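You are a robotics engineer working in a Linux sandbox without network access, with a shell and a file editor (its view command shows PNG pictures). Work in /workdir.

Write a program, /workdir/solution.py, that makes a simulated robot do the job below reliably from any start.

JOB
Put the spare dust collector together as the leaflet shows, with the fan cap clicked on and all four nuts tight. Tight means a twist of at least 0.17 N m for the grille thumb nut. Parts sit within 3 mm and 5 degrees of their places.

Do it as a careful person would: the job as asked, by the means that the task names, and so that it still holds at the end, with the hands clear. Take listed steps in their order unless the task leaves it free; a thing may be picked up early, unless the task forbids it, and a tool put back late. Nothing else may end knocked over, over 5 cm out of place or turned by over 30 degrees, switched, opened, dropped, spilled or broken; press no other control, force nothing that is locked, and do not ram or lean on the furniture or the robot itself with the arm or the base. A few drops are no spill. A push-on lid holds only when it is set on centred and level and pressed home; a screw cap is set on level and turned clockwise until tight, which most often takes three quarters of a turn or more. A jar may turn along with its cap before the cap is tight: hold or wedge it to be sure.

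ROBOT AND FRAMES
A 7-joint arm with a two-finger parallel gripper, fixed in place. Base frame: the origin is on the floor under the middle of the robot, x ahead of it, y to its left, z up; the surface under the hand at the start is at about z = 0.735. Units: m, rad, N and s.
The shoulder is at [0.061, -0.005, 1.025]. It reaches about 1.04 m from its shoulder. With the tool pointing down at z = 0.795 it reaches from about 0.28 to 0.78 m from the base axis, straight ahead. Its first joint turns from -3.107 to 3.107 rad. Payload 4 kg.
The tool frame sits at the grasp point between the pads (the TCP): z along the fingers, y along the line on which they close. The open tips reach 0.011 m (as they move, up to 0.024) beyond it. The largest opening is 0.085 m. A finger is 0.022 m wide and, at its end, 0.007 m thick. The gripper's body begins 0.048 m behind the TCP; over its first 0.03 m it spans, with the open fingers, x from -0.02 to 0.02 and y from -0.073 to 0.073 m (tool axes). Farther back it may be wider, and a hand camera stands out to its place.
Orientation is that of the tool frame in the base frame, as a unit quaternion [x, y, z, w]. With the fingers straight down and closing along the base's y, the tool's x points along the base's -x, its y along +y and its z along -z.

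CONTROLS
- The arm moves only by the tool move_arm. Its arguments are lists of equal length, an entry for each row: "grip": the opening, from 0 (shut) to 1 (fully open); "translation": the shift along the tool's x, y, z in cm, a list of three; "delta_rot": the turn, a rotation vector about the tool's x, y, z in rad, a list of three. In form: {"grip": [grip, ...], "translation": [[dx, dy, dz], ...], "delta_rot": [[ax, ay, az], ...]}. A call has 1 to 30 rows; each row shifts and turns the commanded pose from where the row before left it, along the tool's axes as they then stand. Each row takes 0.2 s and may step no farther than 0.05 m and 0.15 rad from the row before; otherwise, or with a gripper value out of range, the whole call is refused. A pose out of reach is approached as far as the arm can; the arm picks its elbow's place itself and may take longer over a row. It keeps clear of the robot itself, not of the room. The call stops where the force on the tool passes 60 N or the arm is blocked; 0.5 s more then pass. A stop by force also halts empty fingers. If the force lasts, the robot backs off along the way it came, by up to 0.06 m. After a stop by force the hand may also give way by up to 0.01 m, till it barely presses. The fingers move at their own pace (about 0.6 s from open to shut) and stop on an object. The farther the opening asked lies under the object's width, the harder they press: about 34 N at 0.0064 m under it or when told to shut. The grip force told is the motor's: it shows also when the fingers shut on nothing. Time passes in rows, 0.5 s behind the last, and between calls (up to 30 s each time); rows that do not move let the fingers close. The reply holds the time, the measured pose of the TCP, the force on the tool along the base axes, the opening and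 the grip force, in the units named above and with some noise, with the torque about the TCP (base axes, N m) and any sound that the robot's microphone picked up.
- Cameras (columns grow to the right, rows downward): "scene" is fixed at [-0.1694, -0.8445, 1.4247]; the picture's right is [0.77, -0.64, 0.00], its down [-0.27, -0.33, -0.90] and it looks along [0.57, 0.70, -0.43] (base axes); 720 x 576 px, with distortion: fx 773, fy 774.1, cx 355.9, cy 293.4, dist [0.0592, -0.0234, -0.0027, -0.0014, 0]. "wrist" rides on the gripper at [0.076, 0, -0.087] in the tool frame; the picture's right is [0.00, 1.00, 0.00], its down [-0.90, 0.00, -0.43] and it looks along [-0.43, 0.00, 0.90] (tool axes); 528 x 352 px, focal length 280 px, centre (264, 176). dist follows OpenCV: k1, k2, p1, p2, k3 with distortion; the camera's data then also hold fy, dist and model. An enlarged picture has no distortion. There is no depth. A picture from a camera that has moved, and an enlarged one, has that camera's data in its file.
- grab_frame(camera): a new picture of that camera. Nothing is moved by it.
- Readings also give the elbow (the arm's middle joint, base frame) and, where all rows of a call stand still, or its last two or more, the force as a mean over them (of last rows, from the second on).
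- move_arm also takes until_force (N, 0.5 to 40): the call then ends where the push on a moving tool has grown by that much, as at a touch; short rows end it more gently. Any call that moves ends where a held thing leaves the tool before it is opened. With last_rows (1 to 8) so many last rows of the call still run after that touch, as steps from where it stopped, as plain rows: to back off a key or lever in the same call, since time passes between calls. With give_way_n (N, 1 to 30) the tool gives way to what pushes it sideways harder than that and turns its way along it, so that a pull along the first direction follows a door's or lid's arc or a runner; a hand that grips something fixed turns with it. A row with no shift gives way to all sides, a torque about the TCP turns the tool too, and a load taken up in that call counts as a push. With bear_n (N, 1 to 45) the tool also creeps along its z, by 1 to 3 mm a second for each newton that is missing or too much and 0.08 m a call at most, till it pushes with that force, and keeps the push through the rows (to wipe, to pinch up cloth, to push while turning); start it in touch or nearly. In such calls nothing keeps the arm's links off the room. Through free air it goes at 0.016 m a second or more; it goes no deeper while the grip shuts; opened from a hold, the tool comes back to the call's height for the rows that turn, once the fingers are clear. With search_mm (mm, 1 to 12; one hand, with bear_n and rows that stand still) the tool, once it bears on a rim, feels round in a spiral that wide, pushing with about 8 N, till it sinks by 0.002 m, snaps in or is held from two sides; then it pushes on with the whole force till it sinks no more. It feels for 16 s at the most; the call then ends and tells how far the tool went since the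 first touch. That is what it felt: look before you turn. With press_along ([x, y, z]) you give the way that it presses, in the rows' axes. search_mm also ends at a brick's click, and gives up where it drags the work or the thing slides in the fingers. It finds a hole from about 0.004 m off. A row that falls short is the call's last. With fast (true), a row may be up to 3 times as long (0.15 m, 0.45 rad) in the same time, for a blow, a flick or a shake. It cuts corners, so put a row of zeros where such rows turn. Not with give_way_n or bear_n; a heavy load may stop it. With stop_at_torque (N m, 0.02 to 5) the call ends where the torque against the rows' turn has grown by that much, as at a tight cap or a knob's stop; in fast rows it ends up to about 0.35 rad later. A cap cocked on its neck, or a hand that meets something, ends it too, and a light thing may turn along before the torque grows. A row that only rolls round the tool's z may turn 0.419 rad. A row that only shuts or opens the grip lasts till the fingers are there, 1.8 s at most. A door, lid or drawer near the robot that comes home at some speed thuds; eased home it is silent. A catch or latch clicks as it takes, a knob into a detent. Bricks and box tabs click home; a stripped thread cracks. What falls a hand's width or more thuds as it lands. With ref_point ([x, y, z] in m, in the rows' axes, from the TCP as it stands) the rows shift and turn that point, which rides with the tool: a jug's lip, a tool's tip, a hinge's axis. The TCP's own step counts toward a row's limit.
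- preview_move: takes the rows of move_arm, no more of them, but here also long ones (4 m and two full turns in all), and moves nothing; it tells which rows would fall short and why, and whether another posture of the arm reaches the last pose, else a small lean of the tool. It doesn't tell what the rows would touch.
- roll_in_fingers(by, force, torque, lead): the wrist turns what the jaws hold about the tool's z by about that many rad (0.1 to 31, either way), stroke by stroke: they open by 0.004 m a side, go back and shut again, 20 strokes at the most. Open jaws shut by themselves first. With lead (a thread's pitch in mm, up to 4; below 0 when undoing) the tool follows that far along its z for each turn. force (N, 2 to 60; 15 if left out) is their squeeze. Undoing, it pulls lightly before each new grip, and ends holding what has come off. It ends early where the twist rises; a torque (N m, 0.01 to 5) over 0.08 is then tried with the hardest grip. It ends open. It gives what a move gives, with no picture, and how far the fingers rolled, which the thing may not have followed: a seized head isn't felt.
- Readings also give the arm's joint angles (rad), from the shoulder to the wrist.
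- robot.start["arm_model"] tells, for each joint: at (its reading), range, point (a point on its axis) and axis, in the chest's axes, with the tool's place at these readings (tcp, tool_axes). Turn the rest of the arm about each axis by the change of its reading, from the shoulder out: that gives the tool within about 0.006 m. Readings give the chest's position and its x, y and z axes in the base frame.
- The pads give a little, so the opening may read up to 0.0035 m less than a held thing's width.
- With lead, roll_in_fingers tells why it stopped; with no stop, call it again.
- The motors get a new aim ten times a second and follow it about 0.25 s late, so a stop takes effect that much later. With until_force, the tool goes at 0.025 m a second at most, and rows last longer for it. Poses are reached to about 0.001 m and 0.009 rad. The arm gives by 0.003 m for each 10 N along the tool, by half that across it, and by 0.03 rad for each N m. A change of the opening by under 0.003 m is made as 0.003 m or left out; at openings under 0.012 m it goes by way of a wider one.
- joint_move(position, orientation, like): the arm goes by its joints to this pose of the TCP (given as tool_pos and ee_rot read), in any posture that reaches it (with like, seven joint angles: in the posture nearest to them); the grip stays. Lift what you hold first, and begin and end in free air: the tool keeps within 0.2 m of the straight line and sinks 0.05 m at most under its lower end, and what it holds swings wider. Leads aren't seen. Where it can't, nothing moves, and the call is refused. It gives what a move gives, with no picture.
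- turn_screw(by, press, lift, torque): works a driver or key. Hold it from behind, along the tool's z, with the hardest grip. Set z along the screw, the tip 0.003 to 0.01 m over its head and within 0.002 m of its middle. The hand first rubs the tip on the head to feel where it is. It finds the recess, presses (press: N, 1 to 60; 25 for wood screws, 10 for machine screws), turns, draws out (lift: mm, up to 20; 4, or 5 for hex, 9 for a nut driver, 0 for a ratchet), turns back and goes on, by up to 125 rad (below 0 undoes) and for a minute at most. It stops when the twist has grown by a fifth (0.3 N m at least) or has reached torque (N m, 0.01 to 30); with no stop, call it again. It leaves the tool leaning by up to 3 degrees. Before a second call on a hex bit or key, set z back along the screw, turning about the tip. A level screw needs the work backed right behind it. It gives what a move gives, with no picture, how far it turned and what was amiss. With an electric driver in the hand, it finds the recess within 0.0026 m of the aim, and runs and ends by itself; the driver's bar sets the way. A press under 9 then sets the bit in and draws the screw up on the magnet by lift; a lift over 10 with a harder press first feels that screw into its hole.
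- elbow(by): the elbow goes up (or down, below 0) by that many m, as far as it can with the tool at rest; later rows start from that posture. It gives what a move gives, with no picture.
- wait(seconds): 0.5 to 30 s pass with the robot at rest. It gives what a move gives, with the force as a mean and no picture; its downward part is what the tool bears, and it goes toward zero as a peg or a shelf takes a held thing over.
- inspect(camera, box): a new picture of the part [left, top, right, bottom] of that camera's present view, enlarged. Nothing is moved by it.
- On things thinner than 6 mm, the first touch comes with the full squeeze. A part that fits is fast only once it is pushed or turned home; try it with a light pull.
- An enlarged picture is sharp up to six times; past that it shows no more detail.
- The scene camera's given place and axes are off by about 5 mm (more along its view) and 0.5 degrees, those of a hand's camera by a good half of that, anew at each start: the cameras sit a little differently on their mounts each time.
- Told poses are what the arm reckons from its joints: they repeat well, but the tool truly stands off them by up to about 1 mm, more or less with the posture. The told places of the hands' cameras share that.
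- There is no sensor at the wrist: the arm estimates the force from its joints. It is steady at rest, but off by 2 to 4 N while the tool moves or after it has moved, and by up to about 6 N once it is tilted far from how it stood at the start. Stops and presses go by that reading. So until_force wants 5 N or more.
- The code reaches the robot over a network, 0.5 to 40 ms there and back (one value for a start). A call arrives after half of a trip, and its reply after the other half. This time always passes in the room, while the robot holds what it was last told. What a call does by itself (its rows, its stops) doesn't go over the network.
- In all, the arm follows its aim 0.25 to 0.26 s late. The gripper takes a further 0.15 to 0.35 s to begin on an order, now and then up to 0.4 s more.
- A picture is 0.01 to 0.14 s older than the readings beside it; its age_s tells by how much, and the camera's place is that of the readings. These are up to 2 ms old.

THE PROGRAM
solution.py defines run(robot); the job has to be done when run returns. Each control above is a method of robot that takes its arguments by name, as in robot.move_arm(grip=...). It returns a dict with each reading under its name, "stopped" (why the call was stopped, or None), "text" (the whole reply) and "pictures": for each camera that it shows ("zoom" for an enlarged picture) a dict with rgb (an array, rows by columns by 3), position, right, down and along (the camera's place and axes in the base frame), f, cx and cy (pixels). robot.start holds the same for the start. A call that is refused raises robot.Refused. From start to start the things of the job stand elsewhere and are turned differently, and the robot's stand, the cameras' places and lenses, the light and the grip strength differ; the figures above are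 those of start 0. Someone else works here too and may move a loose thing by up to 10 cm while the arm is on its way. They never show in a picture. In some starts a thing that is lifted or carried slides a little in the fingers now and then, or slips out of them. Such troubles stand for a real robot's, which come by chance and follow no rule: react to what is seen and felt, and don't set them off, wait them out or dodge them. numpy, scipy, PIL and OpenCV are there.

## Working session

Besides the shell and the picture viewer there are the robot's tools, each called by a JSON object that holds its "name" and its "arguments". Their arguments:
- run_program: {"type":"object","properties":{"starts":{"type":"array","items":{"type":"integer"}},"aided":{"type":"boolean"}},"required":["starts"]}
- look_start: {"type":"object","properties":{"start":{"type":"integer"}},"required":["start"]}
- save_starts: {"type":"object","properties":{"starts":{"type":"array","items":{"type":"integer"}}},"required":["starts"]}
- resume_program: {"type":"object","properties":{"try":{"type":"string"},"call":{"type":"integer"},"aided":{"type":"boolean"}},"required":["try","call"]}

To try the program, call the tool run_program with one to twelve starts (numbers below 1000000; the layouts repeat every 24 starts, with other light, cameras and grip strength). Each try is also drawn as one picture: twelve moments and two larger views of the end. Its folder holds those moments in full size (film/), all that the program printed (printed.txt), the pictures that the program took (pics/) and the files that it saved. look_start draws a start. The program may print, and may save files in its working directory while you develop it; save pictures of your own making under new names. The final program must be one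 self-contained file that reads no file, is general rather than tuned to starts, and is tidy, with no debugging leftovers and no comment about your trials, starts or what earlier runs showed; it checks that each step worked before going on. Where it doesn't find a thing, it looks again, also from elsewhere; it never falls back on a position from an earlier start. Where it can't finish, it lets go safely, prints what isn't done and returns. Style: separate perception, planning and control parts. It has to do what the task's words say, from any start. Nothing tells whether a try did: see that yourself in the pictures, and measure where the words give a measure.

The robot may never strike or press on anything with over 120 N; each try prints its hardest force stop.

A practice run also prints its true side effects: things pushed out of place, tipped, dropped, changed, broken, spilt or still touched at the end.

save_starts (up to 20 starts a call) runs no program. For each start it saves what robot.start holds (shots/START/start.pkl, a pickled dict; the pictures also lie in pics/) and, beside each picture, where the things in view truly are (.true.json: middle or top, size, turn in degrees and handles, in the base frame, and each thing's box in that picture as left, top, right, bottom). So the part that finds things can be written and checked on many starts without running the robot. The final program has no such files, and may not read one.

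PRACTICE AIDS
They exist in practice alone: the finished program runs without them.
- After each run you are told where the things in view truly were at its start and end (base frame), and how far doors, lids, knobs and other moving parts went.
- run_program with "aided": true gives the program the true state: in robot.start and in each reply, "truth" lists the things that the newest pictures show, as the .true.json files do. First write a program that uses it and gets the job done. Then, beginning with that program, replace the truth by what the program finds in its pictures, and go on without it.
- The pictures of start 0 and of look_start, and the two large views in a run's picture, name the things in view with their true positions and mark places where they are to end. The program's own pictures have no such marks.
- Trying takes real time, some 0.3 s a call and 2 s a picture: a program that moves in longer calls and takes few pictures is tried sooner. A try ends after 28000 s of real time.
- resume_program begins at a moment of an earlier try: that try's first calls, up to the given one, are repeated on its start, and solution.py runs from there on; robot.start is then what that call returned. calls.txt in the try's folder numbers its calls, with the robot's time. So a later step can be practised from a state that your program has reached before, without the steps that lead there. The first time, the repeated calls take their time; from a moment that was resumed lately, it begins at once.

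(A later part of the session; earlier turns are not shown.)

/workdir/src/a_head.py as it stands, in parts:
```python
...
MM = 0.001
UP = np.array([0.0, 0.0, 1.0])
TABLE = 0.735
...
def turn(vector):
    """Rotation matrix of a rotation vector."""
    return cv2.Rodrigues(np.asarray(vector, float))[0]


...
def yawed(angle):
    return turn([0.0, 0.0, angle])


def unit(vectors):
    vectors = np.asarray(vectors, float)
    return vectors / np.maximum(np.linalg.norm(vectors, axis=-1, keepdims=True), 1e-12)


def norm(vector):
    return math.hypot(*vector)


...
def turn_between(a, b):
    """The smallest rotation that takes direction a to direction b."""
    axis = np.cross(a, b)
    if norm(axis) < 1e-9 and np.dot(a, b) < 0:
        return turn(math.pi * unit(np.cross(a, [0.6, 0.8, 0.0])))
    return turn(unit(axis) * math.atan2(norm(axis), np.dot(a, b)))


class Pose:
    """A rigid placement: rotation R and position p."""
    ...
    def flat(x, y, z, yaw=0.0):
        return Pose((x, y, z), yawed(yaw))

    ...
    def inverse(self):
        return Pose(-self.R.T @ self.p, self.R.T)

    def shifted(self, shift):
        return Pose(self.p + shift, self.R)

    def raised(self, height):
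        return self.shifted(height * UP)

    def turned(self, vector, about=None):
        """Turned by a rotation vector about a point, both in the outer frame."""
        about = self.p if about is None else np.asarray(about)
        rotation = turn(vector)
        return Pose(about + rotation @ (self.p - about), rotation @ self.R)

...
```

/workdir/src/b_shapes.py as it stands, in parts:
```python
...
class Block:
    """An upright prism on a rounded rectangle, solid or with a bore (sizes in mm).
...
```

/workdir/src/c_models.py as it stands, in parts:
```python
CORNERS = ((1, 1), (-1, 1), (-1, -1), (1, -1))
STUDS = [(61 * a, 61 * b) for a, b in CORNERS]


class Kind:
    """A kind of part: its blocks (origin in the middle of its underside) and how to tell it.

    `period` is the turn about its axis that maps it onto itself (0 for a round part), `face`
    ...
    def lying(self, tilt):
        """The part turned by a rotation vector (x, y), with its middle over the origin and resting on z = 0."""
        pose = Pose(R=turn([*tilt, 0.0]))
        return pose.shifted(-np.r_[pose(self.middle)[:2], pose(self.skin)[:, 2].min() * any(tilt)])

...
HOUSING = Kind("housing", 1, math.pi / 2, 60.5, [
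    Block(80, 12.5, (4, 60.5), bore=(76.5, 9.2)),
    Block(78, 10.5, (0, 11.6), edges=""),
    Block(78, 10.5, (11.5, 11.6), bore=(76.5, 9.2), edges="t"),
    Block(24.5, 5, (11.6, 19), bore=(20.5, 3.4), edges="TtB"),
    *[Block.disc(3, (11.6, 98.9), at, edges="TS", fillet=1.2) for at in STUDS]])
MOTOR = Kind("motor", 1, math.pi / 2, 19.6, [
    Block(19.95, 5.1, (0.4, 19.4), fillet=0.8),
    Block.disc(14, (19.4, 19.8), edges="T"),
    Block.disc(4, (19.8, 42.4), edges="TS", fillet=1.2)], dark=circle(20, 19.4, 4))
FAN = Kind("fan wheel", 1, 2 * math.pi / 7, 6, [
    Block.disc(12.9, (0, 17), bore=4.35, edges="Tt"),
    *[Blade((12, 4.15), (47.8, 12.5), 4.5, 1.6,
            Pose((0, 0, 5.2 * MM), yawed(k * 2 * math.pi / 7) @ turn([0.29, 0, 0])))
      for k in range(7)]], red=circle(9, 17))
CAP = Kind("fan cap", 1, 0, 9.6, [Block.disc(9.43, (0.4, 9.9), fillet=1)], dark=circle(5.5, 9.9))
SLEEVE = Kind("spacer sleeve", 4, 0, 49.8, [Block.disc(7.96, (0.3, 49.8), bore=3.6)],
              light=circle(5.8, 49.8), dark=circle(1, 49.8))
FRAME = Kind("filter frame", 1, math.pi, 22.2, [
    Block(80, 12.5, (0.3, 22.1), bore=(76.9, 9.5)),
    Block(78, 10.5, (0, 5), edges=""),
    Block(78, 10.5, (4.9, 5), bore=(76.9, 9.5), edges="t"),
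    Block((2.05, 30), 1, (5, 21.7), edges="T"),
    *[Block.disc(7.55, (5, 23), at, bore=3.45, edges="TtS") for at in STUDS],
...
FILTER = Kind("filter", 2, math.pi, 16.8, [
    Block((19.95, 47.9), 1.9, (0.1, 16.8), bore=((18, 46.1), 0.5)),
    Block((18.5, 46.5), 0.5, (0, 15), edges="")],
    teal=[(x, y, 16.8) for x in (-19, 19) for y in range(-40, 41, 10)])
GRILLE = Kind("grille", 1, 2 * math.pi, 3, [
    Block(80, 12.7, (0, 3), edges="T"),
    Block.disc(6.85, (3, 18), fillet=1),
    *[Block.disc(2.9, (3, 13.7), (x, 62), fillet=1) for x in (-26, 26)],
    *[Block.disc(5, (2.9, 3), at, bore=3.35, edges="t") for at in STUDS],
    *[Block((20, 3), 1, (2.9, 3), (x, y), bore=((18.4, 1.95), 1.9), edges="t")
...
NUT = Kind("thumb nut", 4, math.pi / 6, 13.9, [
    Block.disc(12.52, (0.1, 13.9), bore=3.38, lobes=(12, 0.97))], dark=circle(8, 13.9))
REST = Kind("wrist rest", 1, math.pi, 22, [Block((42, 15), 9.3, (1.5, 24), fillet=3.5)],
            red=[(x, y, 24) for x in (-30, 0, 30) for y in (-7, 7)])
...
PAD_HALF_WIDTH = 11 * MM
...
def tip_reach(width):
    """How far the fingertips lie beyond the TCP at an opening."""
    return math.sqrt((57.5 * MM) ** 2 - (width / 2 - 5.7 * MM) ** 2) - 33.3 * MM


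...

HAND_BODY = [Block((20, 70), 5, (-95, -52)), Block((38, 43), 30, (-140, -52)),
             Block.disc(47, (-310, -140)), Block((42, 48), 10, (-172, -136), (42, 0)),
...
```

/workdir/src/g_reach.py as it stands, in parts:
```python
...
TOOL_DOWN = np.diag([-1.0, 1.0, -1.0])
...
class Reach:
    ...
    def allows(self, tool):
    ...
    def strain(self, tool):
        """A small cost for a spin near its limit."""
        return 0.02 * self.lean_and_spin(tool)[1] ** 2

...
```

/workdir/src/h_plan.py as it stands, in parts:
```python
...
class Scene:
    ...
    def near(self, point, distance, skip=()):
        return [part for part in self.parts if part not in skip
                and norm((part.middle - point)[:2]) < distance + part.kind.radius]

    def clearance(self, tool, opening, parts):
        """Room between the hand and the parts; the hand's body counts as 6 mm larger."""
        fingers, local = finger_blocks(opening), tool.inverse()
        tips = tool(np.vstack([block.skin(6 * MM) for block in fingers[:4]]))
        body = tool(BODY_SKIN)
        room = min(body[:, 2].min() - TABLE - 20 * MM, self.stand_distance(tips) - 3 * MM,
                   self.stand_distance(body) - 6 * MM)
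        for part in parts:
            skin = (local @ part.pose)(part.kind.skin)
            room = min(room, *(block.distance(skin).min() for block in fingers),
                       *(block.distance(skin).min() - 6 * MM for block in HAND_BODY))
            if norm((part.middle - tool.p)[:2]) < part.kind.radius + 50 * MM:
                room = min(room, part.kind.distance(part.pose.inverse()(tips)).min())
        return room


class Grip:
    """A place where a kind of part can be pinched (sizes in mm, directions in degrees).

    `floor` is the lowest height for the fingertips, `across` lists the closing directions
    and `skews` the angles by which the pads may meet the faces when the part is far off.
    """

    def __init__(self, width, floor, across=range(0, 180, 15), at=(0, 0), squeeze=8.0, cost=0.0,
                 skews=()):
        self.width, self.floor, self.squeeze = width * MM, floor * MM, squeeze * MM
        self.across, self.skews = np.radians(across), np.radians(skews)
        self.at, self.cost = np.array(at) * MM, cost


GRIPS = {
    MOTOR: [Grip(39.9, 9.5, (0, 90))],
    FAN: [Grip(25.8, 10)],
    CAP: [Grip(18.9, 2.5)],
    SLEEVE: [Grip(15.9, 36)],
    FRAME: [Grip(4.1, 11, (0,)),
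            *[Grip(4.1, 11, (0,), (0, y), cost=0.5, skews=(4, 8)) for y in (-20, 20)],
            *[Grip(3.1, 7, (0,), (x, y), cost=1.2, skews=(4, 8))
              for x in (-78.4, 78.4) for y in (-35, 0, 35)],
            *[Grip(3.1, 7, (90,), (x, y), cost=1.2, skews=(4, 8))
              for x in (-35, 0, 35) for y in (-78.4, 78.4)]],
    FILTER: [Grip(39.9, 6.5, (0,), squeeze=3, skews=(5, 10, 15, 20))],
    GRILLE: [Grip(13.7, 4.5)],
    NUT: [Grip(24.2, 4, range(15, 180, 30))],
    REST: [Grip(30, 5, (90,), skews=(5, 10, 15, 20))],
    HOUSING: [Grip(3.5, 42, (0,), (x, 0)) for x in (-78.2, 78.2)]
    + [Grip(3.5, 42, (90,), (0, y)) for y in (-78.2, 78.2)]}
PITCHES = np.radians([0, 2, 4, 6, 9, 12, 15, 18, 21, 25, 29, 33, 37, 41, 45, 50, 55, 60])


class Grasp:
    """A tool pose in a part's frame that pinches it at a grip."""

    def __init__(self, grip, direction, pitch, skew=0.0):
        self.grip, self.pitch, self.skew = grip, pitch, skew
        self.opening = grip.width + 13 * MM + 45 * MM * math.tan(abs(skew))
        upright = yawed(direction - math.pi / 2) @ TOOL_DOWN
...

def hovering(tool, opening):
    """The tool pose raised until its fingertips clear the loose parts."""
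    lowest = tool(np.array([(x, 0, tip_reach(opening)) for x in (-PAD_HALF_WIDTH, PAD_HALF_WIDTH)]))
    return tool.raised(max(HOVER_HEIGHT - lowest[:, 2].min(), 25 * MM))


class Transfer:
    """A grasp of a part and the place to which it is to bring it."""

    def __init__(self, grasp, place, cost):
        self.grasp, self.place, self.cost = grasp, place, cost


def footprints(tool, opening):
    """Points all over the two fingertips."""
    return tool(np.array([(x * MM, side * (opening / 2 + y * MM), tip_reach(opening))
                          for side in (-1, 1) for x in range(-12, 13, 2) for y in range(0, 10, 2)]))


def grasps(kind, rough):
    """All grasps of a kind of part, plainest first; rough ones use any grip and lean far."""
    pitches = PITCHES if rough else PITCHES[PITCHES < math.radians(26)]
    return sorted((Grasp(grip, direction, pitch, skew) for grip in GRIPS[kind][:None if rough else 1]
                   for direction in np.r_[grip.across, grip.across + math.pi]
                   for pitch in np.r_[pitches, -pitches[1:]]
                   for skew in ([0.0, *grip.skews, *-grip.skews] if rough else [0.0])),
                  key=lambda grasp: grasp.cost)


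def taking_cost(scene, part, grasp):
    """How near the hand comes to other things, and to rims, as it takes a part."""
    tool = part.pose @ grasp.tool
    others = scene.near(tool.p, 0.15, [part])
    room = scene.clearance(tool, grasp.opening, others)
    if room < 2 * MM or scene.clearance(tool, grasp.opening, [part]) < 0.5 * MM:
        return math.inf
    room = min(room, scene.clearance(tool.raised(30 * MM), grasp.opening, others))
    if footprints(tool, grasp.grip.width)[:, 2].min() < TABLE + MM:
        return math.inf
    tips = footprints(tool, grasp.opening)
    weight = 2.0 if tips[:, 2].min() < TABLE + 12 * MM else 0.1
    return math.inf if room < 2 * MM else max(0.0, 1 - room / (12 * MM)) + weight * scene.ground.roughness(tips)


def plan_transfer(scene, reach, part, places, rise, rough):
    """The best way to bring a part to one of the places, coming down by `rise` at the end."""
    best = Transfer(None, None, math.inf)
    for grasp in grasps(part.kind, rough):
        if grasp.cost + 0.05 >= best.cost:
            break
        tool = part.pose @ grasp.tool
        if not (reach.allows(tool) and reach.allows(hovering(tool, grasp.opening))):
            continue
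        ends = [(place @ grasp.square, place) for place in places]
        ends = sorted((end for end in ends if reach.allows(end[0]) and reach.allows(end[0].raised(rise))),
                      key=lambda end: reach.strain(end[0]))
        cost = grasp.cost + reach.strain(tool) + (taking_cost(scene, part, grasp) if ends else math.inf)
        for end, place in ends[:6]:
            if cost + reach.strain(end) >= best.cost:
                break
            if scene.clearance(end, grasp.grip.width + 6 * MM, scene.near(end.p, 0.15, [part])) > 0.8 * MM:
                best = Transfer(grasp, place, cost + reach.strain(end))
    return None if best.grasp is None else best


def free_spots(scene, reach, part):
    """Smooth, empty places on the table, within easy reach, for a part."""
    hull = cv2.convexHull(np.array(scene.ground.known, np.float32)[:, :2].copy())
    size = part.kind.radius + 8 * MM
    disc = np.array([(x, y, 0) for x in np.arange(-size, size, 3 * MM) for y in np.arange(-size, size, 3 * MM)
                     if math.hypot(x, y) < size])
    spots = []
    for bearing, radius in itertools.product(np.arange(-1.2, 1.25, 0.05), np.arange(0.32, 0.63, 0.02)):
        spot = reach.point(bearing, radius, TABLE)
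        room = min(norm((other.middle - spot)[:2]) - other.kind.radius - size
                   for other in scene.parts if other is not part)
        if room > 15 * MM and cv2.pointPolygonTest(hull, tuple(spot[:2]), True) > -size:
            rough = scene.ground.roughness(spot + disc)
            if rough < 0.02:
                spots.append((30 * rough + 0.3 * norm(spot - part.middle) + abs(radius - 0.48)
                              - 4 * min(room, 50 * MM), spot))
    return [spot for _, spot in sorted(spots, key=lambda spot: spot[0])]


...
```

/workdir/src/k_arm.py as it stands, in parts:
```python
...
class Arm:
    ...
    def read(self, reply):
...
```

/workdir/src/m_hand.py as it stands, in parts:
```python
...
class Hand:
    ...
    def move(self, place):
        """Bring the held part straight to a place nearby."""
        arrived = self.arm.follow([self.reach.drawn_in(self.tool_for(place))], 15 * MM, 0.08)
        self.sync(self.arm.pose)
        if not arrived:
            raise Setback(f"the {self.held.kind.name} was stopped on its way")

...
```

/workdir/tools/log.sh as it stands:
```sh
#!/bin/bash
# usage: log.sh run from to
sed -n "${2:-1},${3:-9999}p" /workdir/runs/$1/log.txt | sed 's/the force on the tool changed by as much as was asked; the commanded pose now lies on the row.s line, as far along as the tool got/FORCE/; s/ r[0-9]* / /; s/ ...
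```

```bash
cd /workdir && cat dev/phys3.py; tools/log.sh 023_start103 1 9999 220 | awk -F'[# ]' '($2>=69 && $2<=77)|| ($2>=170 && $2<=179)';  tools/log.sh 023_start99 1 9999 220 | awk -F'[# ]' '($2>=203 && $2<=211)|| ($2>=324 && $2<=331)'; for s in 97 98 99 101 102 103 104 105 106 107 110; do tools/log.sh 023_start$s 1 9999 220 | grep -E "match" | awk -v s=$s '{for(i=1;i<=NF;i++) if($i=="surprise" && $(i+1)>6) print s, $0}' | cut -c1-150; done | head -40
```

```text
import numpy as np, time
from scipy.spatial.transform import Rotation
np.set_printoptions(suppress=True,linewidth=200,precision=2)
LOG=open('log.txt','w')
def run(robot):
    try: go(robot)
    except Exception:
        import traceback; print(traceback.format_exc(),file=LOG,flush=True)
def go(robot):
    S={'r':robot.start}; p0=np.array(robot.start['tool_pos']); w=robot.start['width']
    G={'g':(w-0.008)/0.0851}
    def mv(tag,d,n=1,still=0,**o):
        R=Rotation.from_quat(S['r']['ee_rot']).as_matrix()
        t=(R.T@np.array(d,float)/10/n).tolist()
        r=robot.move_arm(grip=[G['g']]*(n+still),translation=[t]*n+[[0,0,0]]*still,delta_rot=[[0,0,0]]*(n+still),**o); S['r']=r
        extra=[l for l in r['text'].split('\n') if l.split(':')[0] not in('t','tool_pos','ee_rot','wrist_force','moment','width','finger_force','joint angles','elbow','chest position','chest axes','mean force',"joints allow a turn about the tool's z of",'stops so far')]
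        print(tag,'t%.1f'%r['t'],(np.array(r['tool_pos'])-p0)*1000,'F',np.array(r.get('mean force',r['wrist_force'])),'w %.1f'%(r['width']*1000),r['finger_force'],' / '.join(extra)[:300],file=LOG,flush=True)
    if w>0.03:
        for off,f,sm in (((0.9,0.3),8,2),((1.5,-1.2),8,2),((-1.0,1.5),10,3)):
            mv('OFF%s'%(off,),[*off,0],1,2)
            mv('d',[0,0,-16],11,0,until_force=7)
            mv('search',[0,0,0],3,0,bear_n=f,search_mm=sm)
            mv('rest',[0,0,0],3)
            mv('up',[0,0,10],4,2)
            mv('up',[0,0,10],2,2)
            mv('back',(p0-np.array(S['r']['tool_pos']))*1000,2,2)
    else:
        G['g']=0.3; mv('open',[0,0,0]); mv('up',[0,0,30],3,2); G['g']=0; mv('shut',[0,0,0])
        mv('touch',[0,0,-30],25,until_force=8)
        mv('rest',[0,0,0],3); F0=np.array(S['r']['mean force'])
        for k in range(10):
            F=np.array(S['r']['mean force'])-F0
            mv('d',[F[0]/3,F[1]/3,-5],3,2)
            if 'snap' in S['r']['text'] or S['r']['mean force'][2]>50: break
        mv('up',[0,0,60],10,2)
#69 t116 match v69 fan wheel: sup 0.73 share 1.00 d [0.55 -1.93 2.39] [-0.45 0.46 -0.14] surprise 1.2 [679.4 380.5 5.3 y12.2 t0.2]
#72 t120 match v72 fan wheel: sup 0.68 share 0.79 d [0.71 -0.26 -0.3] [0.37 -0.08 -0.] surprise 3.5 [680.1 380.3 4.9 y12.2 t0.2]
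#73 t121 take fan wheel pitch 4 skew 0 at [0. 0.] w 25.9 ff 20.9 in-hand offset [0.52 0.14 0.23] [0.04 -0.15 -0.] q [0.55 1.25 -0. 0.55 0.01 1.28 -0.09]
#75 t122 match v75 fan wheel: sup 0.61 share 0.68 d [0.21 0.02 -0.43] [-0.02 0.14 0.19] surprise 1.3 [679.5 380.8 25.0 y12.2 t0.3]
#76 t124 TEXT heard: thud / stopped in row 6: the held thing left the tool; the commanded pose is now the measured one F [0.5 0.5 -0.3] w 17.6
#76 t124 fit SETBACK the arm was stopped on its way
#76 t124 put_back 
#171 t248 match v171 spacer sleeve: sup 0.96 share 1.00 d [-1.96 -0.25 1.61] [-0.55 0.23 0.14] surprise 1.0 [690.5 -158.2 3.6 y0.1 t0.1]
#174 t251 match v174 spacer sleeve: sup 0.87 share 1.00 d [-0.07 -0.69 0.3] [-0.22 0.26 -1.37] surprise 1.9 [690.4 -158.8 3.7 y-1.3 t0.3]
#175 t252 take spacer sleeve pitch 0 skew 0 at [0. 0.] w 16.0 ff 22.5 in-hand offset [0.07 -0.25 -1.09] [0.07 0.02 -0.] q [-0.12 1.06 0.35 0.95 -0.34 1.19 -0.87]
#177 t253 match v177 spacer sleeve: sup 0.57 share 0.55 d [-0.92 -2.06 -9.45] [-2.08 -3.26 0.12] surprise 20.5 [691.0 -160.7 13.7 y0.6 t3.5]
#177 t253 match v177 spacer sleeve: sup 0.98 share 0.59 d [-1.22 -2.91 -11.53] [2.46 -3.49 -0.85] surprise 26.3 [690.8 -159.6 11.7 y-0.4 t4.8]
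#177 t253 fit SETBACK the spacer sleeve has left the fingers
#177 t253 put_back 
#178 t254 TEXT stopped in row 1: the held thing left the tool; the commanded pose is now the measured one F [0.1 -0.4 0.1] w 6.7
#203 t290 match v203 filter frame: sup 0.92 share 0.67 d [0.03 0.03 -2.06] [-0.16 0.06 -0.1] surprise 0.8 [341.0 553.6 -0.1 y-149.8 t0.2]
#206 t294 match v206 filter frame: sup 0.85 share 0.60 d [-0.03 -0.01 -0.03] [0.04 -0.04 0.03] surprise 0.3 [341.0 553.6 -0.1 y-149.8 t0.1]
#207 t295 take filter frame pitch 0 skew 0 at [0. 0.] w 4.2 ff 28.3 in-hand offset [0. 0.99 -0.27] [-0.04 -0. 0.] q [1.2 1.01 0.23 1.13 -0.23 1.02 1.13]
#209 t296 match v209 filter frame: sup 0.85 share 0.63 d [-0.07 0.04 -0.17] [0.04 -0.05 -0.14] surprise 0.6 [341.4 553.4 19.4 y-150.0 t0.2]
#210 t298 TEXT stopped in row 4: the held thing left the tool; the commanded pose is now the measured one F [1.1 0.4 -1.5] w 0.0
#210 t298 fit SETBACK the arm was stopped on its way
#210 t298 put_back 
#324 t475 match v324 grille: sup 0.99 share 0.81 d [-0.17 -0.14 -0.42] [0. 0.1 -0.04] surprise 0.2 [750.8 -255.2 12.0 y-86.1 t0.1]
#327 t479 match v327 grille: sup 0.97 share 0.69 d [0.53 -0.34 -0.13] [0.05 -0.05 0.03] surprise 2.8 [751.3 -255.5 11.8 y-86.0 t0.1]
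#328 t481 take grille pitch 6 skew 0 at [0. 0.] w 14.1 ff 21.9 in-hand offset [0.16 0.27 0.39] [0.05 -0.03 0.] q [-0.26 1.25 0.38 0.58 -0.37 1.25 0.01]
#330 t482 match v330 grille: sup 0.06 share 0.68 d [0.14 0.43 -2.49] [0.6 -2.91 -0.69] surprise 7.2 [751.1 -255.1 28.9 y-86.8 t2.9]
#330 t482 match v330 grille: sup 0.08 share 0.75 d [13.41 -6.77 -7.76] [-6.82 -1.11 3.79] surprise 46.5 [764.2 -263.4 23.6 y-82.3 t6.7]
#330 t482 fit SETBACK the grille has left the fingers
97 #7 t11 match v7 housing: sup 0.90 share 1.00 d [-2.1 2.67 -0.56] [0.33 0.34 0.11] surprise 13.2 [555.2 136.3 2.6 y47.6 t0.3]
97 #9 t16 match v9 housing: sup 0.83 share 1.00 d [1.24 -0.71 -0.56] [0.04 -0.1 0.1] surprise 6.4 [558.9 132.7 2.6 y47.6 t0.4]
97 #11 t19 match v11 housing: sup 0.90 share 1.00 d [-1.4 -3.96 -0.99] [-0.09 0.28 0.15] surprise 18.5 [555.9 129.3 2.2 y47.7 t0.2]
97 #13 t23 match v13 housing: sup 0.87 share 1.00 d [-4.96 -1.66 -0.87] [-0.02 0.37 0.14] surprise 21.8 [552.3 131.7 2.3 y47.7 t0.2]
98 #7 t10 match v7 housing: sup 0.87 share 1.00 d [2. 0.49 0.56] [0.16 0.24 -0.04] surprise 8.6 [567.7 166.4 -1.2 y83.9 t0.2]
98 #11 t18 match v11 housing: sup 0.82 share 1.00 d [-1.16 1.56 1.06] [-0. 0.03 -0.01] surprise 8.7 [564.7 167.4 -0.7 y83.9 t0.2]
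98 #13 t21 match v13 housing: sup 0.93 share 1.00 d [0.65 2.61 1.33] [0.23 0.09 -0.15] surprise 11.4 [566.5 168.6 -0.5 y83.8 t0.1]
98 #86 t129 match v86 fan wheel: sup 0.60 share 0.69 d [-1.53 -0.55 -2.92] [-0.41 -0.29 0.19] surprise 6.5 [565.3 166.4 107.3 y6.9 t0.5]
98 #267 t393 match v267 filter frame: sup 0.36 share 0.68 d [0.11 0.53 -14.32] [1.45 2.78 0.17] surprise 34.9 [374.9 202.8 5.4 y72.1 t3.3]
98 #267 t393 match v267 filter frame: sup 0.94 share 0.69 d [0.39 0.01 -19.56] [-0.07 -0.02 -0.01] surprise 50.7 [375.7 202.0 0.2 y71.9 t0.2]
98 #315 t497 match v315 filter frame: sup 0.87 share 0.66 d [-0.11 -0.01 -6.2] [-0.19 -0.1 0.02] surprise 22.0 [566.3 167.6 104.2 y173.9 t0.3]
99 #8 t15 match v8 housing: sup 0.87 share 1.00 d [-0.7 4.49 -0.5] [0.18 -0.15 0.07] surprise 17.3 [620.3 131.7 5.1 y16.1 t0.3]
99 #10 t18 match v10 housing: sup 0.83 share 1.00 d [-0.65 -2.43 0.23] [0.03 0.18 0.04] surprise 10.8 [620.1 124.6 5.8 y16.1 t0.4]
99 #12 t22 match v12 housing: sup 0.92 share 1.00 d [-5.46 -3.16 -0.28] [0.63 0.37 0.06] surprise 27.6 [615.1 124.4 5.3 y16.1 t0.4]
99 #14 t25 match v14 housing: sup 0.86 share 0.97 d [-8.31 2.79 -1.24] [0.67 0.06 0.17] surprise 36.4 [612.5 130.4 4.3 y16.2 t0.3]
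99 #261 t382 match v261 filter frame: sup 0.84 share 0.65 d [-0.02 -0.04 -6.07] [0.07 -0.11 -0.04] surprise 21.7 [617.0 127.0 104.8 y15.9 t0.2]
99 #330 t482 match v330 grille: sup 0.06 share 0.68 d [0.14 0.43 -2.49] [0.6 -2.91 -0.69] surprise 7.2 [751.1 -255.1 28.9 y-86.8 t2.9]
99 #330 t482 match v330 grille: sup 0.08 share 0.75 d [13.41 -6.77 -7.76] [-6.82 -1.11 3.79] surprise 46.5 [764.2 -263.4 23.6 y-82.3 t6.7]
99 #564 t947 match v564 thumb nut: sup 0.93 share 1.00 d [-0.48 0.24 -1.95] [0.06 0.51 -5.81] surprise 6.6 [541.6 169.2 86.8 y10.2 t0.7]
101 #7 t10 match v7 housing: sup 0.87 share 1.00 d [0.56 -2.05 -0.3] [0.06 -0.13 -0.15] surprise 8.8 [636.6 109.7 0.1 y72.3 t0.1]
101 #11 t18 match v11 housing: sup 0.89 share 1.00 d [3.05 1.23 -0.11] [0.3 -0.23 -0.04] surprise 14.3 [639.2 113.2 0.3 y72.4 t0.1]
101 #13 t21 match v13 housing: sup 0.93 share 1.00 d [4.35 -0.87 0.1] [0.29 -0.37 -0.06] surprise 19.6 [640.6 111.1 0.5 y72.4 t0.2]
101 #58 t95 match v58 motor: sup 0.98 share 0.83 d [-0.04 0.04 -3.47] [-0.33 -0.47 -0.04] surprise 10.6 [639.9 111.0 107.8 y-17.7 t0.8]
101 #419 t693 match v419 thumb nut: sup 0.08 share 0.92 d [-0.71 -5.46 0.11] [0.27 0.02 -0.2] surprise 23.0 [595.2 -222.5 4.3 y0.6 t0.4]
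101 #499 t854 match v499 thumb nut: sup 0.87 share 1.00 d [-1.06 -0.26 -1.97] [0.66 0.33 4.77] surprise 6.1 [715.7 151.1 86.7 y166.8 t0.5]
101 #588 t1044 match v588 wrist rest: sup 0.92 share 1.00 d [-0.24 -0.34 0.82] [0.21 3.23 -0.05] surprise 6.3 [760.3 332.0 6.2 y89.8 t8.3]
102 #7 t10 match v7 housing: sup 0.87 share 1.00 d [-1.35 1.5 -0.05] [0.47 0.44 0.17] surprise 7.9 [643.0 81.1 1.1 y55.7 t0.4]
102 #11 t17 match v11 housing: sup 0.92 share 1.00 d [-1.58 -1.97 -0.47] [-0.18 0.42 0.09] surprise 11.3 [642.8 77.1 0.7 y55.6 t0.3]
102 #13 t21 match v13 housing: sup 0.85 share 1.00 d [-3.2 -0. -0.02] [0.17 0.52 0.16] surprise 13.6 [641.1 79.3 1.1 y55.7 t0.1]
102 #227 t331 match v227 filter: sup 0.90 share 1.00 d [-0.64 3.33 -1.54] [2.17 -6.02 0.04] surprise 15.4 [564.4 -337.4 3.9 y21.9 t2.0]
102 #230 t333 match v230 filter: sup 0.86 share 0.96 d [-0.43 1.87 -0.92] [2.37 -5.55 0.46] surprise 10.3 [565.0 -337.2 24.8 y22.5 t2.5]
103 #8 t16 match v8 housing: sup 0.89 share 1.00 d [3.31 1.8 0.99] [-0.06 0.14 -0.16] surprise 15.9 [584.5 163.1 -5.9 y91.5 t0.1]
103 #10 t19 match v10 housing: sup 0.89 share 1.00 d [0.09 -4.63 0.56] [0.03 0.33 -0.07] surprise 17.7 [581.1 156.8 -6.4 y91.5 t0.4]
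103 #12 t23 match v12 housing: sup 0.86 share 1.00 d [-4.95 -1.74 2.42] [0.21 -0.2 0.02] surprise 23.0 [576.6 159.8 -4.5 y91.6 t0.4]
103 #14 t27 match v14 housing: sup 0.93 share 1.00 d [-4.9 5.95 1.63] [0.05 -0.12 -0.06] surprise 32.0 [576.5 167.4 -5.3 y91.6 t0.2]
103 #177 t253 match v177 spacer sleeve: sup 0.57 share 0.55 d [-0.92 -2.06 -9.45] [-2.08 -3.26 0.12] surprise 20.5 [691.0 -160.7 13.7 y0.6 t3.5]
103 #177 t253 match v177 spacer sleeve: sup 0.98 share 0.59 d [-1.22 -2.91 -11.53] [2.46 -3.49 -0.85] surprise 26.3 [690.8 -159.6 11.7 y-0.4 t4.8]
103 #458 t748 match v458 thumb nut: sup 0.91 share 1.00 d [-0.22 1.18 -1.4] [0.12 0.38 1.11] surprise 7.0 [518.6 96.6 87.1 y93.4 t0.5]
103 #559 t973 match v559 thumb nut: sup 0.92 share 1.00 d [-0.39 1.17 -1.77] [0.23 0.37 -2.11] surprise 7.6 [639.7 99.2 87.1 y89.3 t0.6]
103 #637 t1147 match v637 thumb nut: sup 0.93 share 1.00 d [-0.63 1.37 -1.64] [0.3 0.39 0.67] surprise 8.2 [637.5 220.6 86.8 y91.9 t0.6]
```

```bash
cd /workdir && tools/log.sh 023_start106 1 9999 200 | awk -F'[# ]' '$2>=179 && $2<=277' | grep -v elbow | head -20;  tools/log.sh 023_start106 1 9999 1200 | grep find_parts; tools/log.sh 023_start106 1 9999 200 | awk -F'[# ]' '$2>=405' | grep -v elbow | head; tools/log.sh 023_start105 1 9999 200 | awk -F'[# ]' '($2>=606 && $2<=640) || ($2>=50 && $2<=80)' | grep -v elbow | head -40
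```

```text
#179 t246 match v179 fan wheel: sup 0.74 share 0.90 d [0.42 -0.04 -1.09] [0.15 0.24 -0.08] surprise 0.8 [589.0 102.1 31.5 y33.7 t0.2]
#179 t246 fit DONE fan wheel [589.1 102.2 32.0 y33.7 t0.0] TRUE [588. 101. 40.] foot 31 yaw -68.0 tilt 0
#276 t345 match v276 fan cap: sup 0.93 share 1.00 d [-0.2 -1.73 2.03] [-0.22 -0.43 -0.02] surprise 1.0 [517.3 331.3 1.1 y-0.5 t0.5]
#111 t139 find_parts sing[589.4 104.5 0.0 y-41.4 t0.1] rame[739.2 500.3 4.3 y88.1 t0.3] ille[752.0 -255.8 13.0 y-97.2 t0.4] heel[718.7 332.9 4.4 y10.4 t0.7] rest[801.8 332.6 3.7 y88.1 t1.1] lter[603.4 -316.6 3.8 y0.1 t0.5] lter[588.4 546.9 3.5 y147.2 t1.7] otor[584.8 424.5 4.2 y87.4 t0.1] nut[643.6 -98.3 5.2 y0.6 t0.1] nut[630.0 -195.1 5.0 y10.8 t0.3] nut[594.8 -74.4 4.8 y7.3 t0.1] nut[586.9 -229.1 0.5 y24.2 t0.2] eeve[739.3 -1.9 0.1 y5.3 t0.0] eeve[740.1 -132.9 2.0 y-0.0 t1.7] eeve[666.9 -135.2 3.0 y0.0 t0.0] eeve[766.9 69.2 0.7 y1.1 t0.1]
#406 t600 match v406 fan cap: sup 1.00 share 0.52 d [-0.09 -0.37 -0.57] [-0.84 -0.93 0.1] surprise 0.9 [413.1 295.9 20.0 y0.7 t1.4]
#407 t602 TEXT heard: thud / stopped in row 7: the held thing left the tool; the commanded pose is now the measured one F [-0.2 -1.4 1.6] w 10.5
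#407 t602 fit SETBACK the arm was stopped on its way
#407 t602 put_back 
#415 t610 trace True fan cap near [488.07 237.92 869.44] [499.4 278.2 5.1 y-68.6 t18.4] mid [497.86 278.18 9.81] TRUE [498. 278. 5.] foot 0 yaw -83.0 tilt 0
#417 t627 match v417 fan cap: sup 0.67 share 1.00 d [1.29 -0.35 -9.32] [0.09 0.15 3.96] surprise 3.3 [500.7 278.0 -4.2 y-64.6 t18.2]
#419 t631 TEXT stopped in row 14: FORCE F [-1.6 -1.8 0.4] w 31.5
#419 t631 take SETBACK the fingers met something beside the fan cap
#419 t631 fit SETBACK the fingers met something beside the fan cap
#419 t631 put_back 
#56 t100 find_parts sing[711.2 4.2 -0.1 y138.5 t0.0] rame[726.7 392.4 4.8 y71.6 t0.1] ille[790.3 -436.8 11.4 y-46.8 t0.0] heel[730.4 228.5 3.7 y12.1 t0.2] rest[813.9 230.8 3.1 y90.1 t0.5] lter[602.4 -
#58 t106 match v58 housing: sup 0.92 share 0.66 d [-0.1 0.01 -0.15] [-0.11 0.08 0.01] surprise 0.1 [711.0 4.2 -0.3 y138.5 t0.1]
#61 t109 match v61 housing: sup 0.91 share 0.49 d [-0. 0.49 0.01] [0.13 -0.12 0.01] surprise 2.0 [711.1 4.8 -0.3 y138.5 t0.0]
#62 t111 take housing pitch 0 skew 0 at [0. 78.2] w 3.5 ff 34.8 in-hand offset [0.13 0. 0.85] [-0. -0.2 0.] q [-0.02 0.93 0.15 1.22 -0.14 1.01 -0.55]
#67 t121 seek_assembly 
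#67 t121 bring_housing_near SETBACK the housing is still too far off
#67 t121 put_back 
#71 t124 seek_assembly 
#71 t124 bring_housing_near [669.6 -15.7 0.0 y138.2 t0.0]
#73 t128 match v73 motor: sup 0.93 share 1.00 d [-0.89 0.29 -1.59] [0.04 0.34 0.04] surprise 0.8 [599.5 207.3 3.9 y-0.1 t0.5]
#76 t132 match v76 motor: sup 0.94 share 1.00 d [-0.07 0.42 0.34] [-0.18 0.12 -0.02] surprise 2.2 [599.4 207.7 4.3 y-0.1 t0.4]
#77 t134 take motor pitch 0 skew 0 at [0. 0.] w 40.2 ff 37.3 in-hand offset [0.63 0. 0.63] [-0. 0.1 -0.] q [0.36 0.92 -0.01 1.33 0. 0.89 -0.37]
#79 t136 match v79 motor: sup 0.92 share 0.83 d [-0.19 -0.11 -0.41] [-0.34 -0.01 0.02] surprise 0.9 [599.9 207.1 24.8 y-0.1 t0.4]
#606 t1104 screw DONE [670.4 -16.3 -0.4 y137.5 t0.3] TRUE [667. 71. 94.] foot 87 yaw 44.0 tilt 0 TRUE [671. -15. 49.] foot 0 yaw 138.0 tilt 0
#609 t1109 match v609 wrist rest: sup 0.98 share 0.93 d [-0.95 0.82 2.33] [-0.07 1.71 -0.16] surprise 1.3 [812.5 231.6 5.4 y89.9 t1.9]
#612 t1112 match v612 wrist rest: sup 0.98 share 1.00 d [0.39 -0.2 -0.42] [-0.55 -1.34 -0.08] surprise 3.1 [813.2 231.3 4.9 y89.8 t0.4]
#613 t1114 take wrist rest pitch 0 skew -20 at [0. 0.] w 22.2 ff 0.3 in-hand offset [0.67 0. -11.4] [-0. 0.65 0.] q [0.26 1.22 -0.26 0.69 0.4 0.96 1.07]
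#615 t1115 match v615 wrist rest: sup 0.55 share 0.67 d [-1.58 4.96 -5.39] [-2.51 1.11 -1.88] surprise 3.6 [818.8 236.0 22.3 y88.3 t17.3]
#615 t1115 match v615 wrist rest: sup 0.80 share 0.60 d [-0.14 3.52 -6.06] [-1.3 8.18 -0.64] surprise 4.2 [818.8 234.9 21.3 y89.3 t10.1]
#615 t1115 fetch SETBACK the wrist rest has left the fingers
#615 t1115 fit SETBACK the wrist rest has left the fingers
#615 t1115 put_back 
#623 t1124 trace True wrist rest near [816.89 231.65 774.14] [820.2 231.6 4.0 y89.5 t2.7] mid [820.74 231.57 16.02] TRUE [821. 232. 16.] foot 4 yaw -90.0 tilt 0
#625 t1129 match v625 wrist rest: sup 0.98 share 0.89 d [0.53 -0.22 1.57] [0.67 -0.55 -0.03] surprise 0.8 [820.8 231.5 5.6 y89.5 t2.3]
#628 t1132 match v628 wrist rest: sup 0.93 share 1.00 d [0.11 0.16 -0.38] [-0.62 -2. -0.02] surprise 3.8 [821.3 231.6 5.2 y89.5 t0.2]
#629 t1134 take wrist rest pitch 15 skew -15 at [0. 0.] w 31.2 ff 36.9 in-hand offset [0.06 0. -8.74] [-0. 0.5 -0.] q [0.12 1.29 -0.4 0.57 0.19 1.02 1.27]
#631 t1135 match v631 wrist rest: sup 0.67 share 0.79 d [-1.72 0.55 1.31] [2.46 7.34 4.02] surprise 3.5 [823.2 232.2 27.6 y89.3 t5.7]
#633 t1140 match v633 wrist rest: sup 0.66 share 0.78 d [-1.51 -0.12 -3.9] [2.02 3.2 -0.75] surprise 8.8 [488.5 88.9 25.0 y-30.7 t3.7]
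#635 t1144 lower left 1.0 F [-0.8 -0.5 5.] lateral [0.25 0.06]
#637 t1147 fetch [491.4 87.3 2.0 y-30.4 t0.0]
#639 t1149 match v639 wrist rest: sup 0.99 share 0.93 d [0.01 -0.43 -1.04] [0.06 0.09 -0.53] surprise 0.5 [491.4 86.8 1.0 y-30.9 t0.1]
```

View /workdir/start0/pics/000_scene.png

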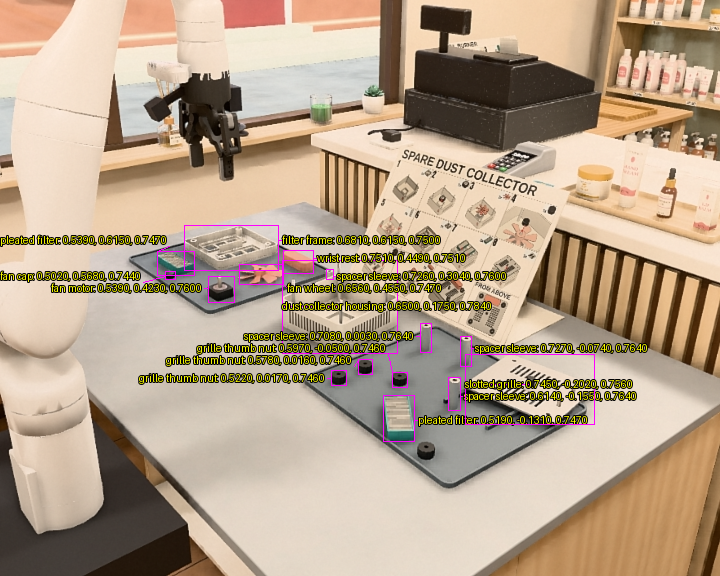

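```bash
cd /workdir && cp -r src /workdir/dev/src_023 && python3 - <<'E'
import re
def sub(path, old, new, count=1):
    s=open(path).read()
    assert old in s, (path, old[:60])
    open(path,'w').write(s.replace(old,new,count))

# ---- models
sub('src/c_models.py','''STUDS = [(61 * a, 61 * b) for a, b in CORNERS]
''','''STUDS = [(61 * a, 61 * b) for a, b in CORNERS]

# Ways in which a part can lie, as rotation vectors (x, y).
UPRIGHT, FLIPPED = (0.0, 0.0), (math.pi, 0.0)
ON_EDGE, ON_SIDE, ON_SHAFT = (math.pi / 2, 0.0), (0.0, math.pi / 2), (2.35, 0.0)
''')
sub('src/c_models.py','''HAND_BODY = [Block((20, 70), 5, (-95, -52)), Block((38, 43), 30, (-140, -52)),''','''HAND_BODY = [Block((20, 70), 5, (-95, -52)), Block((38, 43), 30, (-140, -78)),''')

# ---- planning
sub('src/h_plan.py','room = min(body[:, 2].min() - TABLE - 20 * MM,','room = min(body[:, 2].min() - TABLE - 12 * MM,')
s=open('src/h_plan.py').read()
a=s.index('class Grip:'); b=s.index('def hovering')
s=s[:a]+'''class Grip:
    """A place where a kind of part can be pinched as it lies (sizes in mm, directions in degrees).

    `floor` is the lowest height for the fingertips, `across` lists the closing directions
    and `skews` the angles by which the pads may meet the faces when the part is far off.
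    """

    def __init__(self, width, floor, across=range(0, 180, 15), at=(0, 0), squeeze=2.3, cost=0.0,
                 skews=(), tilt=UPRIGHT):
        self.width, self.floor, self.squeeze = width * MM, floor * MM, squeeze * MM
        self.across, self.skews = np.radians(across), np.radians(skews)
        self.at, self.cost, self.tilt = np.array(at) * MM, cost, tilt


# The first grip of each kind leaves the fingers room at the part's seat.
GRIPS = {
    MOTOR: [Grip(39.9, 9.5, (0, 90)),
            Grip(39.9, 11, (0,), (0, 11), tilt=ON_EDGE), Grip(39.9, 13, (0,), (0, 8), tilt=ON_SHAFT)],
    FAN: [Grip(25.8, 9.5), Grip(25.8, 14.7, tilt=FLIPPED)],
    CAP: [Grip(18.9, 2.2), Grip(18.9, 2.2, tilt=FLIPPED), Grip(18.9, 4, (0,), tilt=ON_EDGE)],
    SLEEVE: [Grip(15.9, 36), Grip(15.9, 2.5, (0,), (0, -14), tilt=ON_EDGE)],
    FRAME: [Grip(4.1, 11, (0,), squeeze=8),
            *[Grip(4.1, 11, (0,), (0, y), 8, 0.5, (4, 8)) for y in (-20, 20)],
            *[Grip(3.1, 7, (0,), (x, y), 8, 1.2, (4, 8)) for x in (-78.4, 78.4) for y in (-35, 0, 35)],
            *[Grip(3.1, 7, (90,), (x, y), 8, 1.2, (4, 8)) for x in (-35, 0, 35) for y in (-78.4, 78.4)]],
    FILTER: [Grip(39.9, 6.5, (0,)), Grip(39.9, 2.5, (0,), cost=0.1, skews=(5, 10, 15)),
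             Grip(39.9, 4, (0,), tilt=FLIPPED), Grip(16.7, 24, (0,), tilt=ON_SIDE)],
    GRILLE: [Grip(13.7, 4.5, squeeze=8)],
    NUT: [Grip(24.2, 3.5, range(15, 180, 30), squeeze=2.7),
          Grip(24.2, 3.5, range(15, 180, 30), squeeze=2.7, tilt=FLIPPED),
          Grip(24.6, 6, (0,), squeeze=3, tilt=ON_EDGE)],
    REST: [Grip(30, 5, (90,)), Grip(30, 2.5, (90,), squeeze=4, cost=0.1, skews=(5, 10, 15, 20)),
           Grip(30, 7, (90,), tilt=FLIPPED), Grip(22.5, 14, (90,), tilt=ON_EDGE)],
    HOUSING: [Grip(3.5, 42, (0,), (x, 0), 8) for x in (-78.2, 78.2)]
    + [Grip(3.5, 42, (90,), (0, y), 8) for y in (-78.2, 78.2)]}
PITCHES = np.radians([0, 2, 4, 6, 9, 12, 15, 18, 21, 25, 29, 33, 37, 41, 45, 50, 55, 60])


def footprints(tool, opening):
    """Points all over the two fingertips."""
    return tool(np.array([(x * MM, side * (opening / 2 + y * MM), tip_reach(opening))
                          for side in (-1, 1) for x in range(-12, 13, 2) for y in range(0, 10, 2)]))


class Grasp:
    """A tool pose in a part's frame that pinches it at a grip.

    `square` is that pose once the pads have squared the part up, and `pinch` a point between them.
    """

    def __init__(self, kind, grip, direction, pitch, skew=0.0):
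        self.grip, self.pitch, self.skew = grip, pitch, skew
        self.opening = grip.width + 13 * MM + 30 * MM * math.tan(abs(skew))
        upright = yawed(direction - math.pi / 2) @ TOOL_DOWN
        rotation = upright @ turn([0, pitch, 0])
        tip = tip_reach(grip.width)
        back = -math.copysign(PAD_HALF_WIDTH, pitch)
        corner = np.r_[grip.at, grip.floor] + upright[:, 0] * back * max(0, 1 - abs(pitch) / math.radians(45))
        tool = square = Pose(corner - rotation @ (back, 0, tip), rotation)
        if skew:
            tool = square.turned(skew * rotation[:, 0], square((0, 0, tip - 8 * MM)))
            tool = tool.raised(grip.floor - min(footprints(tool, width)[:, 2].min()
                                                for width in (grip.width, self.opening)))
        local = kind.lying(grip.tilt).inverse()
        self.tool, self.square = local @ tool, local @ square
        self.pinch = local(np.r_[grip.at, grip.floor + 4 * MM])
        self.cost = grip.cost + (1.5 if pitch > 0 else 3.0) * abs(pitch) + 8 * abs(skew)


'''+s[b:]
a=s.index('class Transfer:'); b=s.index('def taking_cost')
s=s[:a]+'''class Transfer:
    """A grasp of a part and the place to which it is to bring it."""

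    def __init__(self, grasp, place, cost):
        self.grasp, self.place, self.cost = grasp, place, cost


def grasps(kind, rough):
    """All grasps of an upright part; rough ones use any grip and lean far."""
    pitches = PITCHES if rough else PITCHES[PITCHES < math.radians(26)]
    return [Grasp(kind, grip, direction, pitch, skew)
            for grip in GRIPS[kind][:None if rough else 1] if grip.tilt == UPRIGHT
            for direction in np.r_[grip.across, grip.across + math.pi]
            for pitch in np.r_[pitches, -pitches[1:]]
            for skew in ([0.0, *grip.skews, *-grip.skews] if rough else [0.0])]


def level_moves(kind, places, rough=False):
    """Ways to bring an upright part to one of the places: cost, grasp and places."""
    return [(grasp.cost, grasp, places) for grasp in grasps(kind, rough)]


def righting_moves(part, spots):
    """Ways to take a fallen part and let it go over a spot as near to upright as the hand can lean."""
    kind, moves = part.kind, []
    grips = [grip for grip in GRIPS[kind] if (part.pose @ kind.lying(grip.tilt).inverse()).tilt < 0.9]
    for grip, pitch in itertools.product(grips, np.radians([0, 15, 30, 40, 48, 55, 62, -15, -28, -38])):
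        for direction in np.r_[grip.across, grip.across + math.pi]:
            grasp = Grasp(kind, grip, direction, pitch)
            along = grasp.square.R[:, 2]
            off = math.acos(np.clip(-along[2], -1, 1))
            axis = unit(np.cross(along, -UP) + 1e-6 * grasp.square.R[:, 1])
            for lean in {min(off, limit) for limit in (0.0, 0.6, 0.72, 0.85, 1.0, 1.12)}:
                left = off - lean
                if lean and left > 0.1 and kind.height > 4 * kind.radius:
                    continue
                pose = Pose(R=turn_between(turn(lean * axis) @ along, -UP))
                lowest = min(pose(kind.skin)[:, 2].min(),
                             footprints(pose @ grasp.square, grip.width + 8 * MM)[:, 2].min() - 3 * MM)
                pose = pose.shifted(-np.r_[pose(kind.middle)[:2], lowest])
                moves.append((3 * left + 0.5 * (pitch ** 2 + lean ** 2), grasp,
                              (Pose.flat(*spot, k * math.pi / 6) @ pose for pose in [pose]
                               for spot in spots for k in range(12))))
    return moves


'''+s[b:]
a=s.index('def plan_transfer'); b=s.index('def free_spots')
s=s[:a]+'''def plan_transfer(scene, reach, part, moves, rise):
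    """The best of the moves that the arm can make, coming down by `rise` at the end, or None."""
    best, taking = Transfer(None, None, math.inf), {}
    for cost, grasp, places in sorted(moves, key=lambda move: move[0]):
        if cost + 0.05 >= best.cost:
            break
        tool = part.pose @ grasp.tool
        if taking.get(grasp) == math.inf or not (reach.allows(tool) and reach.allows(hovering(tool, grasp.opening))):
            continue
        ends = [(place @ grasp.square, place) for place in places]
        ends = sorted((end for end in ends if reach.allows(end[0]) and reach.allows(end[0].raised(rise))),
                      key=lambda end: reach.strain(end[0]))
        if ends and grasp not in taking:
            taking[grasp] = reach.strain(tool) + taking_cost(scene, part, grasp)
        for end, place in ends[:8]:
            total = cost + taking[grasp] + reach.strain(end)
            if total >= best.cost:
                break
            if scene.clearance(end, grasp.grip.width + 6 * MM, scene.near_hand(end, [part])) > 0.8 * MM:
                best = Transfer(grasp, place, total)
    return None if best.grasp is None else best


'''+s[b:]
s=s.replace('''    def clearance(self, tool, opening, parts):''','''    def near_hand(self, tool, skip=()):
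        back = -0.08 * tool.R[:, 2]
        return self.near(tool.p + back, 0.15 + norm(back[:2]), skip)

    def clearance(self, tool, opening, parts):''')
s=s.replace("others = scene.near(tool.p, 0.15, [part])","others = scene.near_hand(tool, [part])")
open('src/h_plan.py','w').write(s)
E
grep -n "plan_transfer\|grasps(" src/*.py
```

```text
src/h_plan.py:142:def grasps(kind, rough):
src/h_plan.py:154:    return [(grasp.cost, grasp, places) for grasp in grasps(kind, rough)]
src/h_plan.py:196:def plan_transfer(scene, reach, part, moves, rise):
src/p_job.py:116:        transfers = (plan_transfer(self.scene, self.reach, housing, [place], 0.0, True) for place in places)
src/p_job.py:135:            plans = [(part, plan_transfer(self.scene, self.reach, part, places, seat.rise - seat.short, False))
src/p_job.py:150:            transfer = plan_transfer(self.scene, self.reach, part, places, 60 * MM, True)
src/p_job.py:252:            self.hand.approach(cap, grasps(CAP, False)[0])
```

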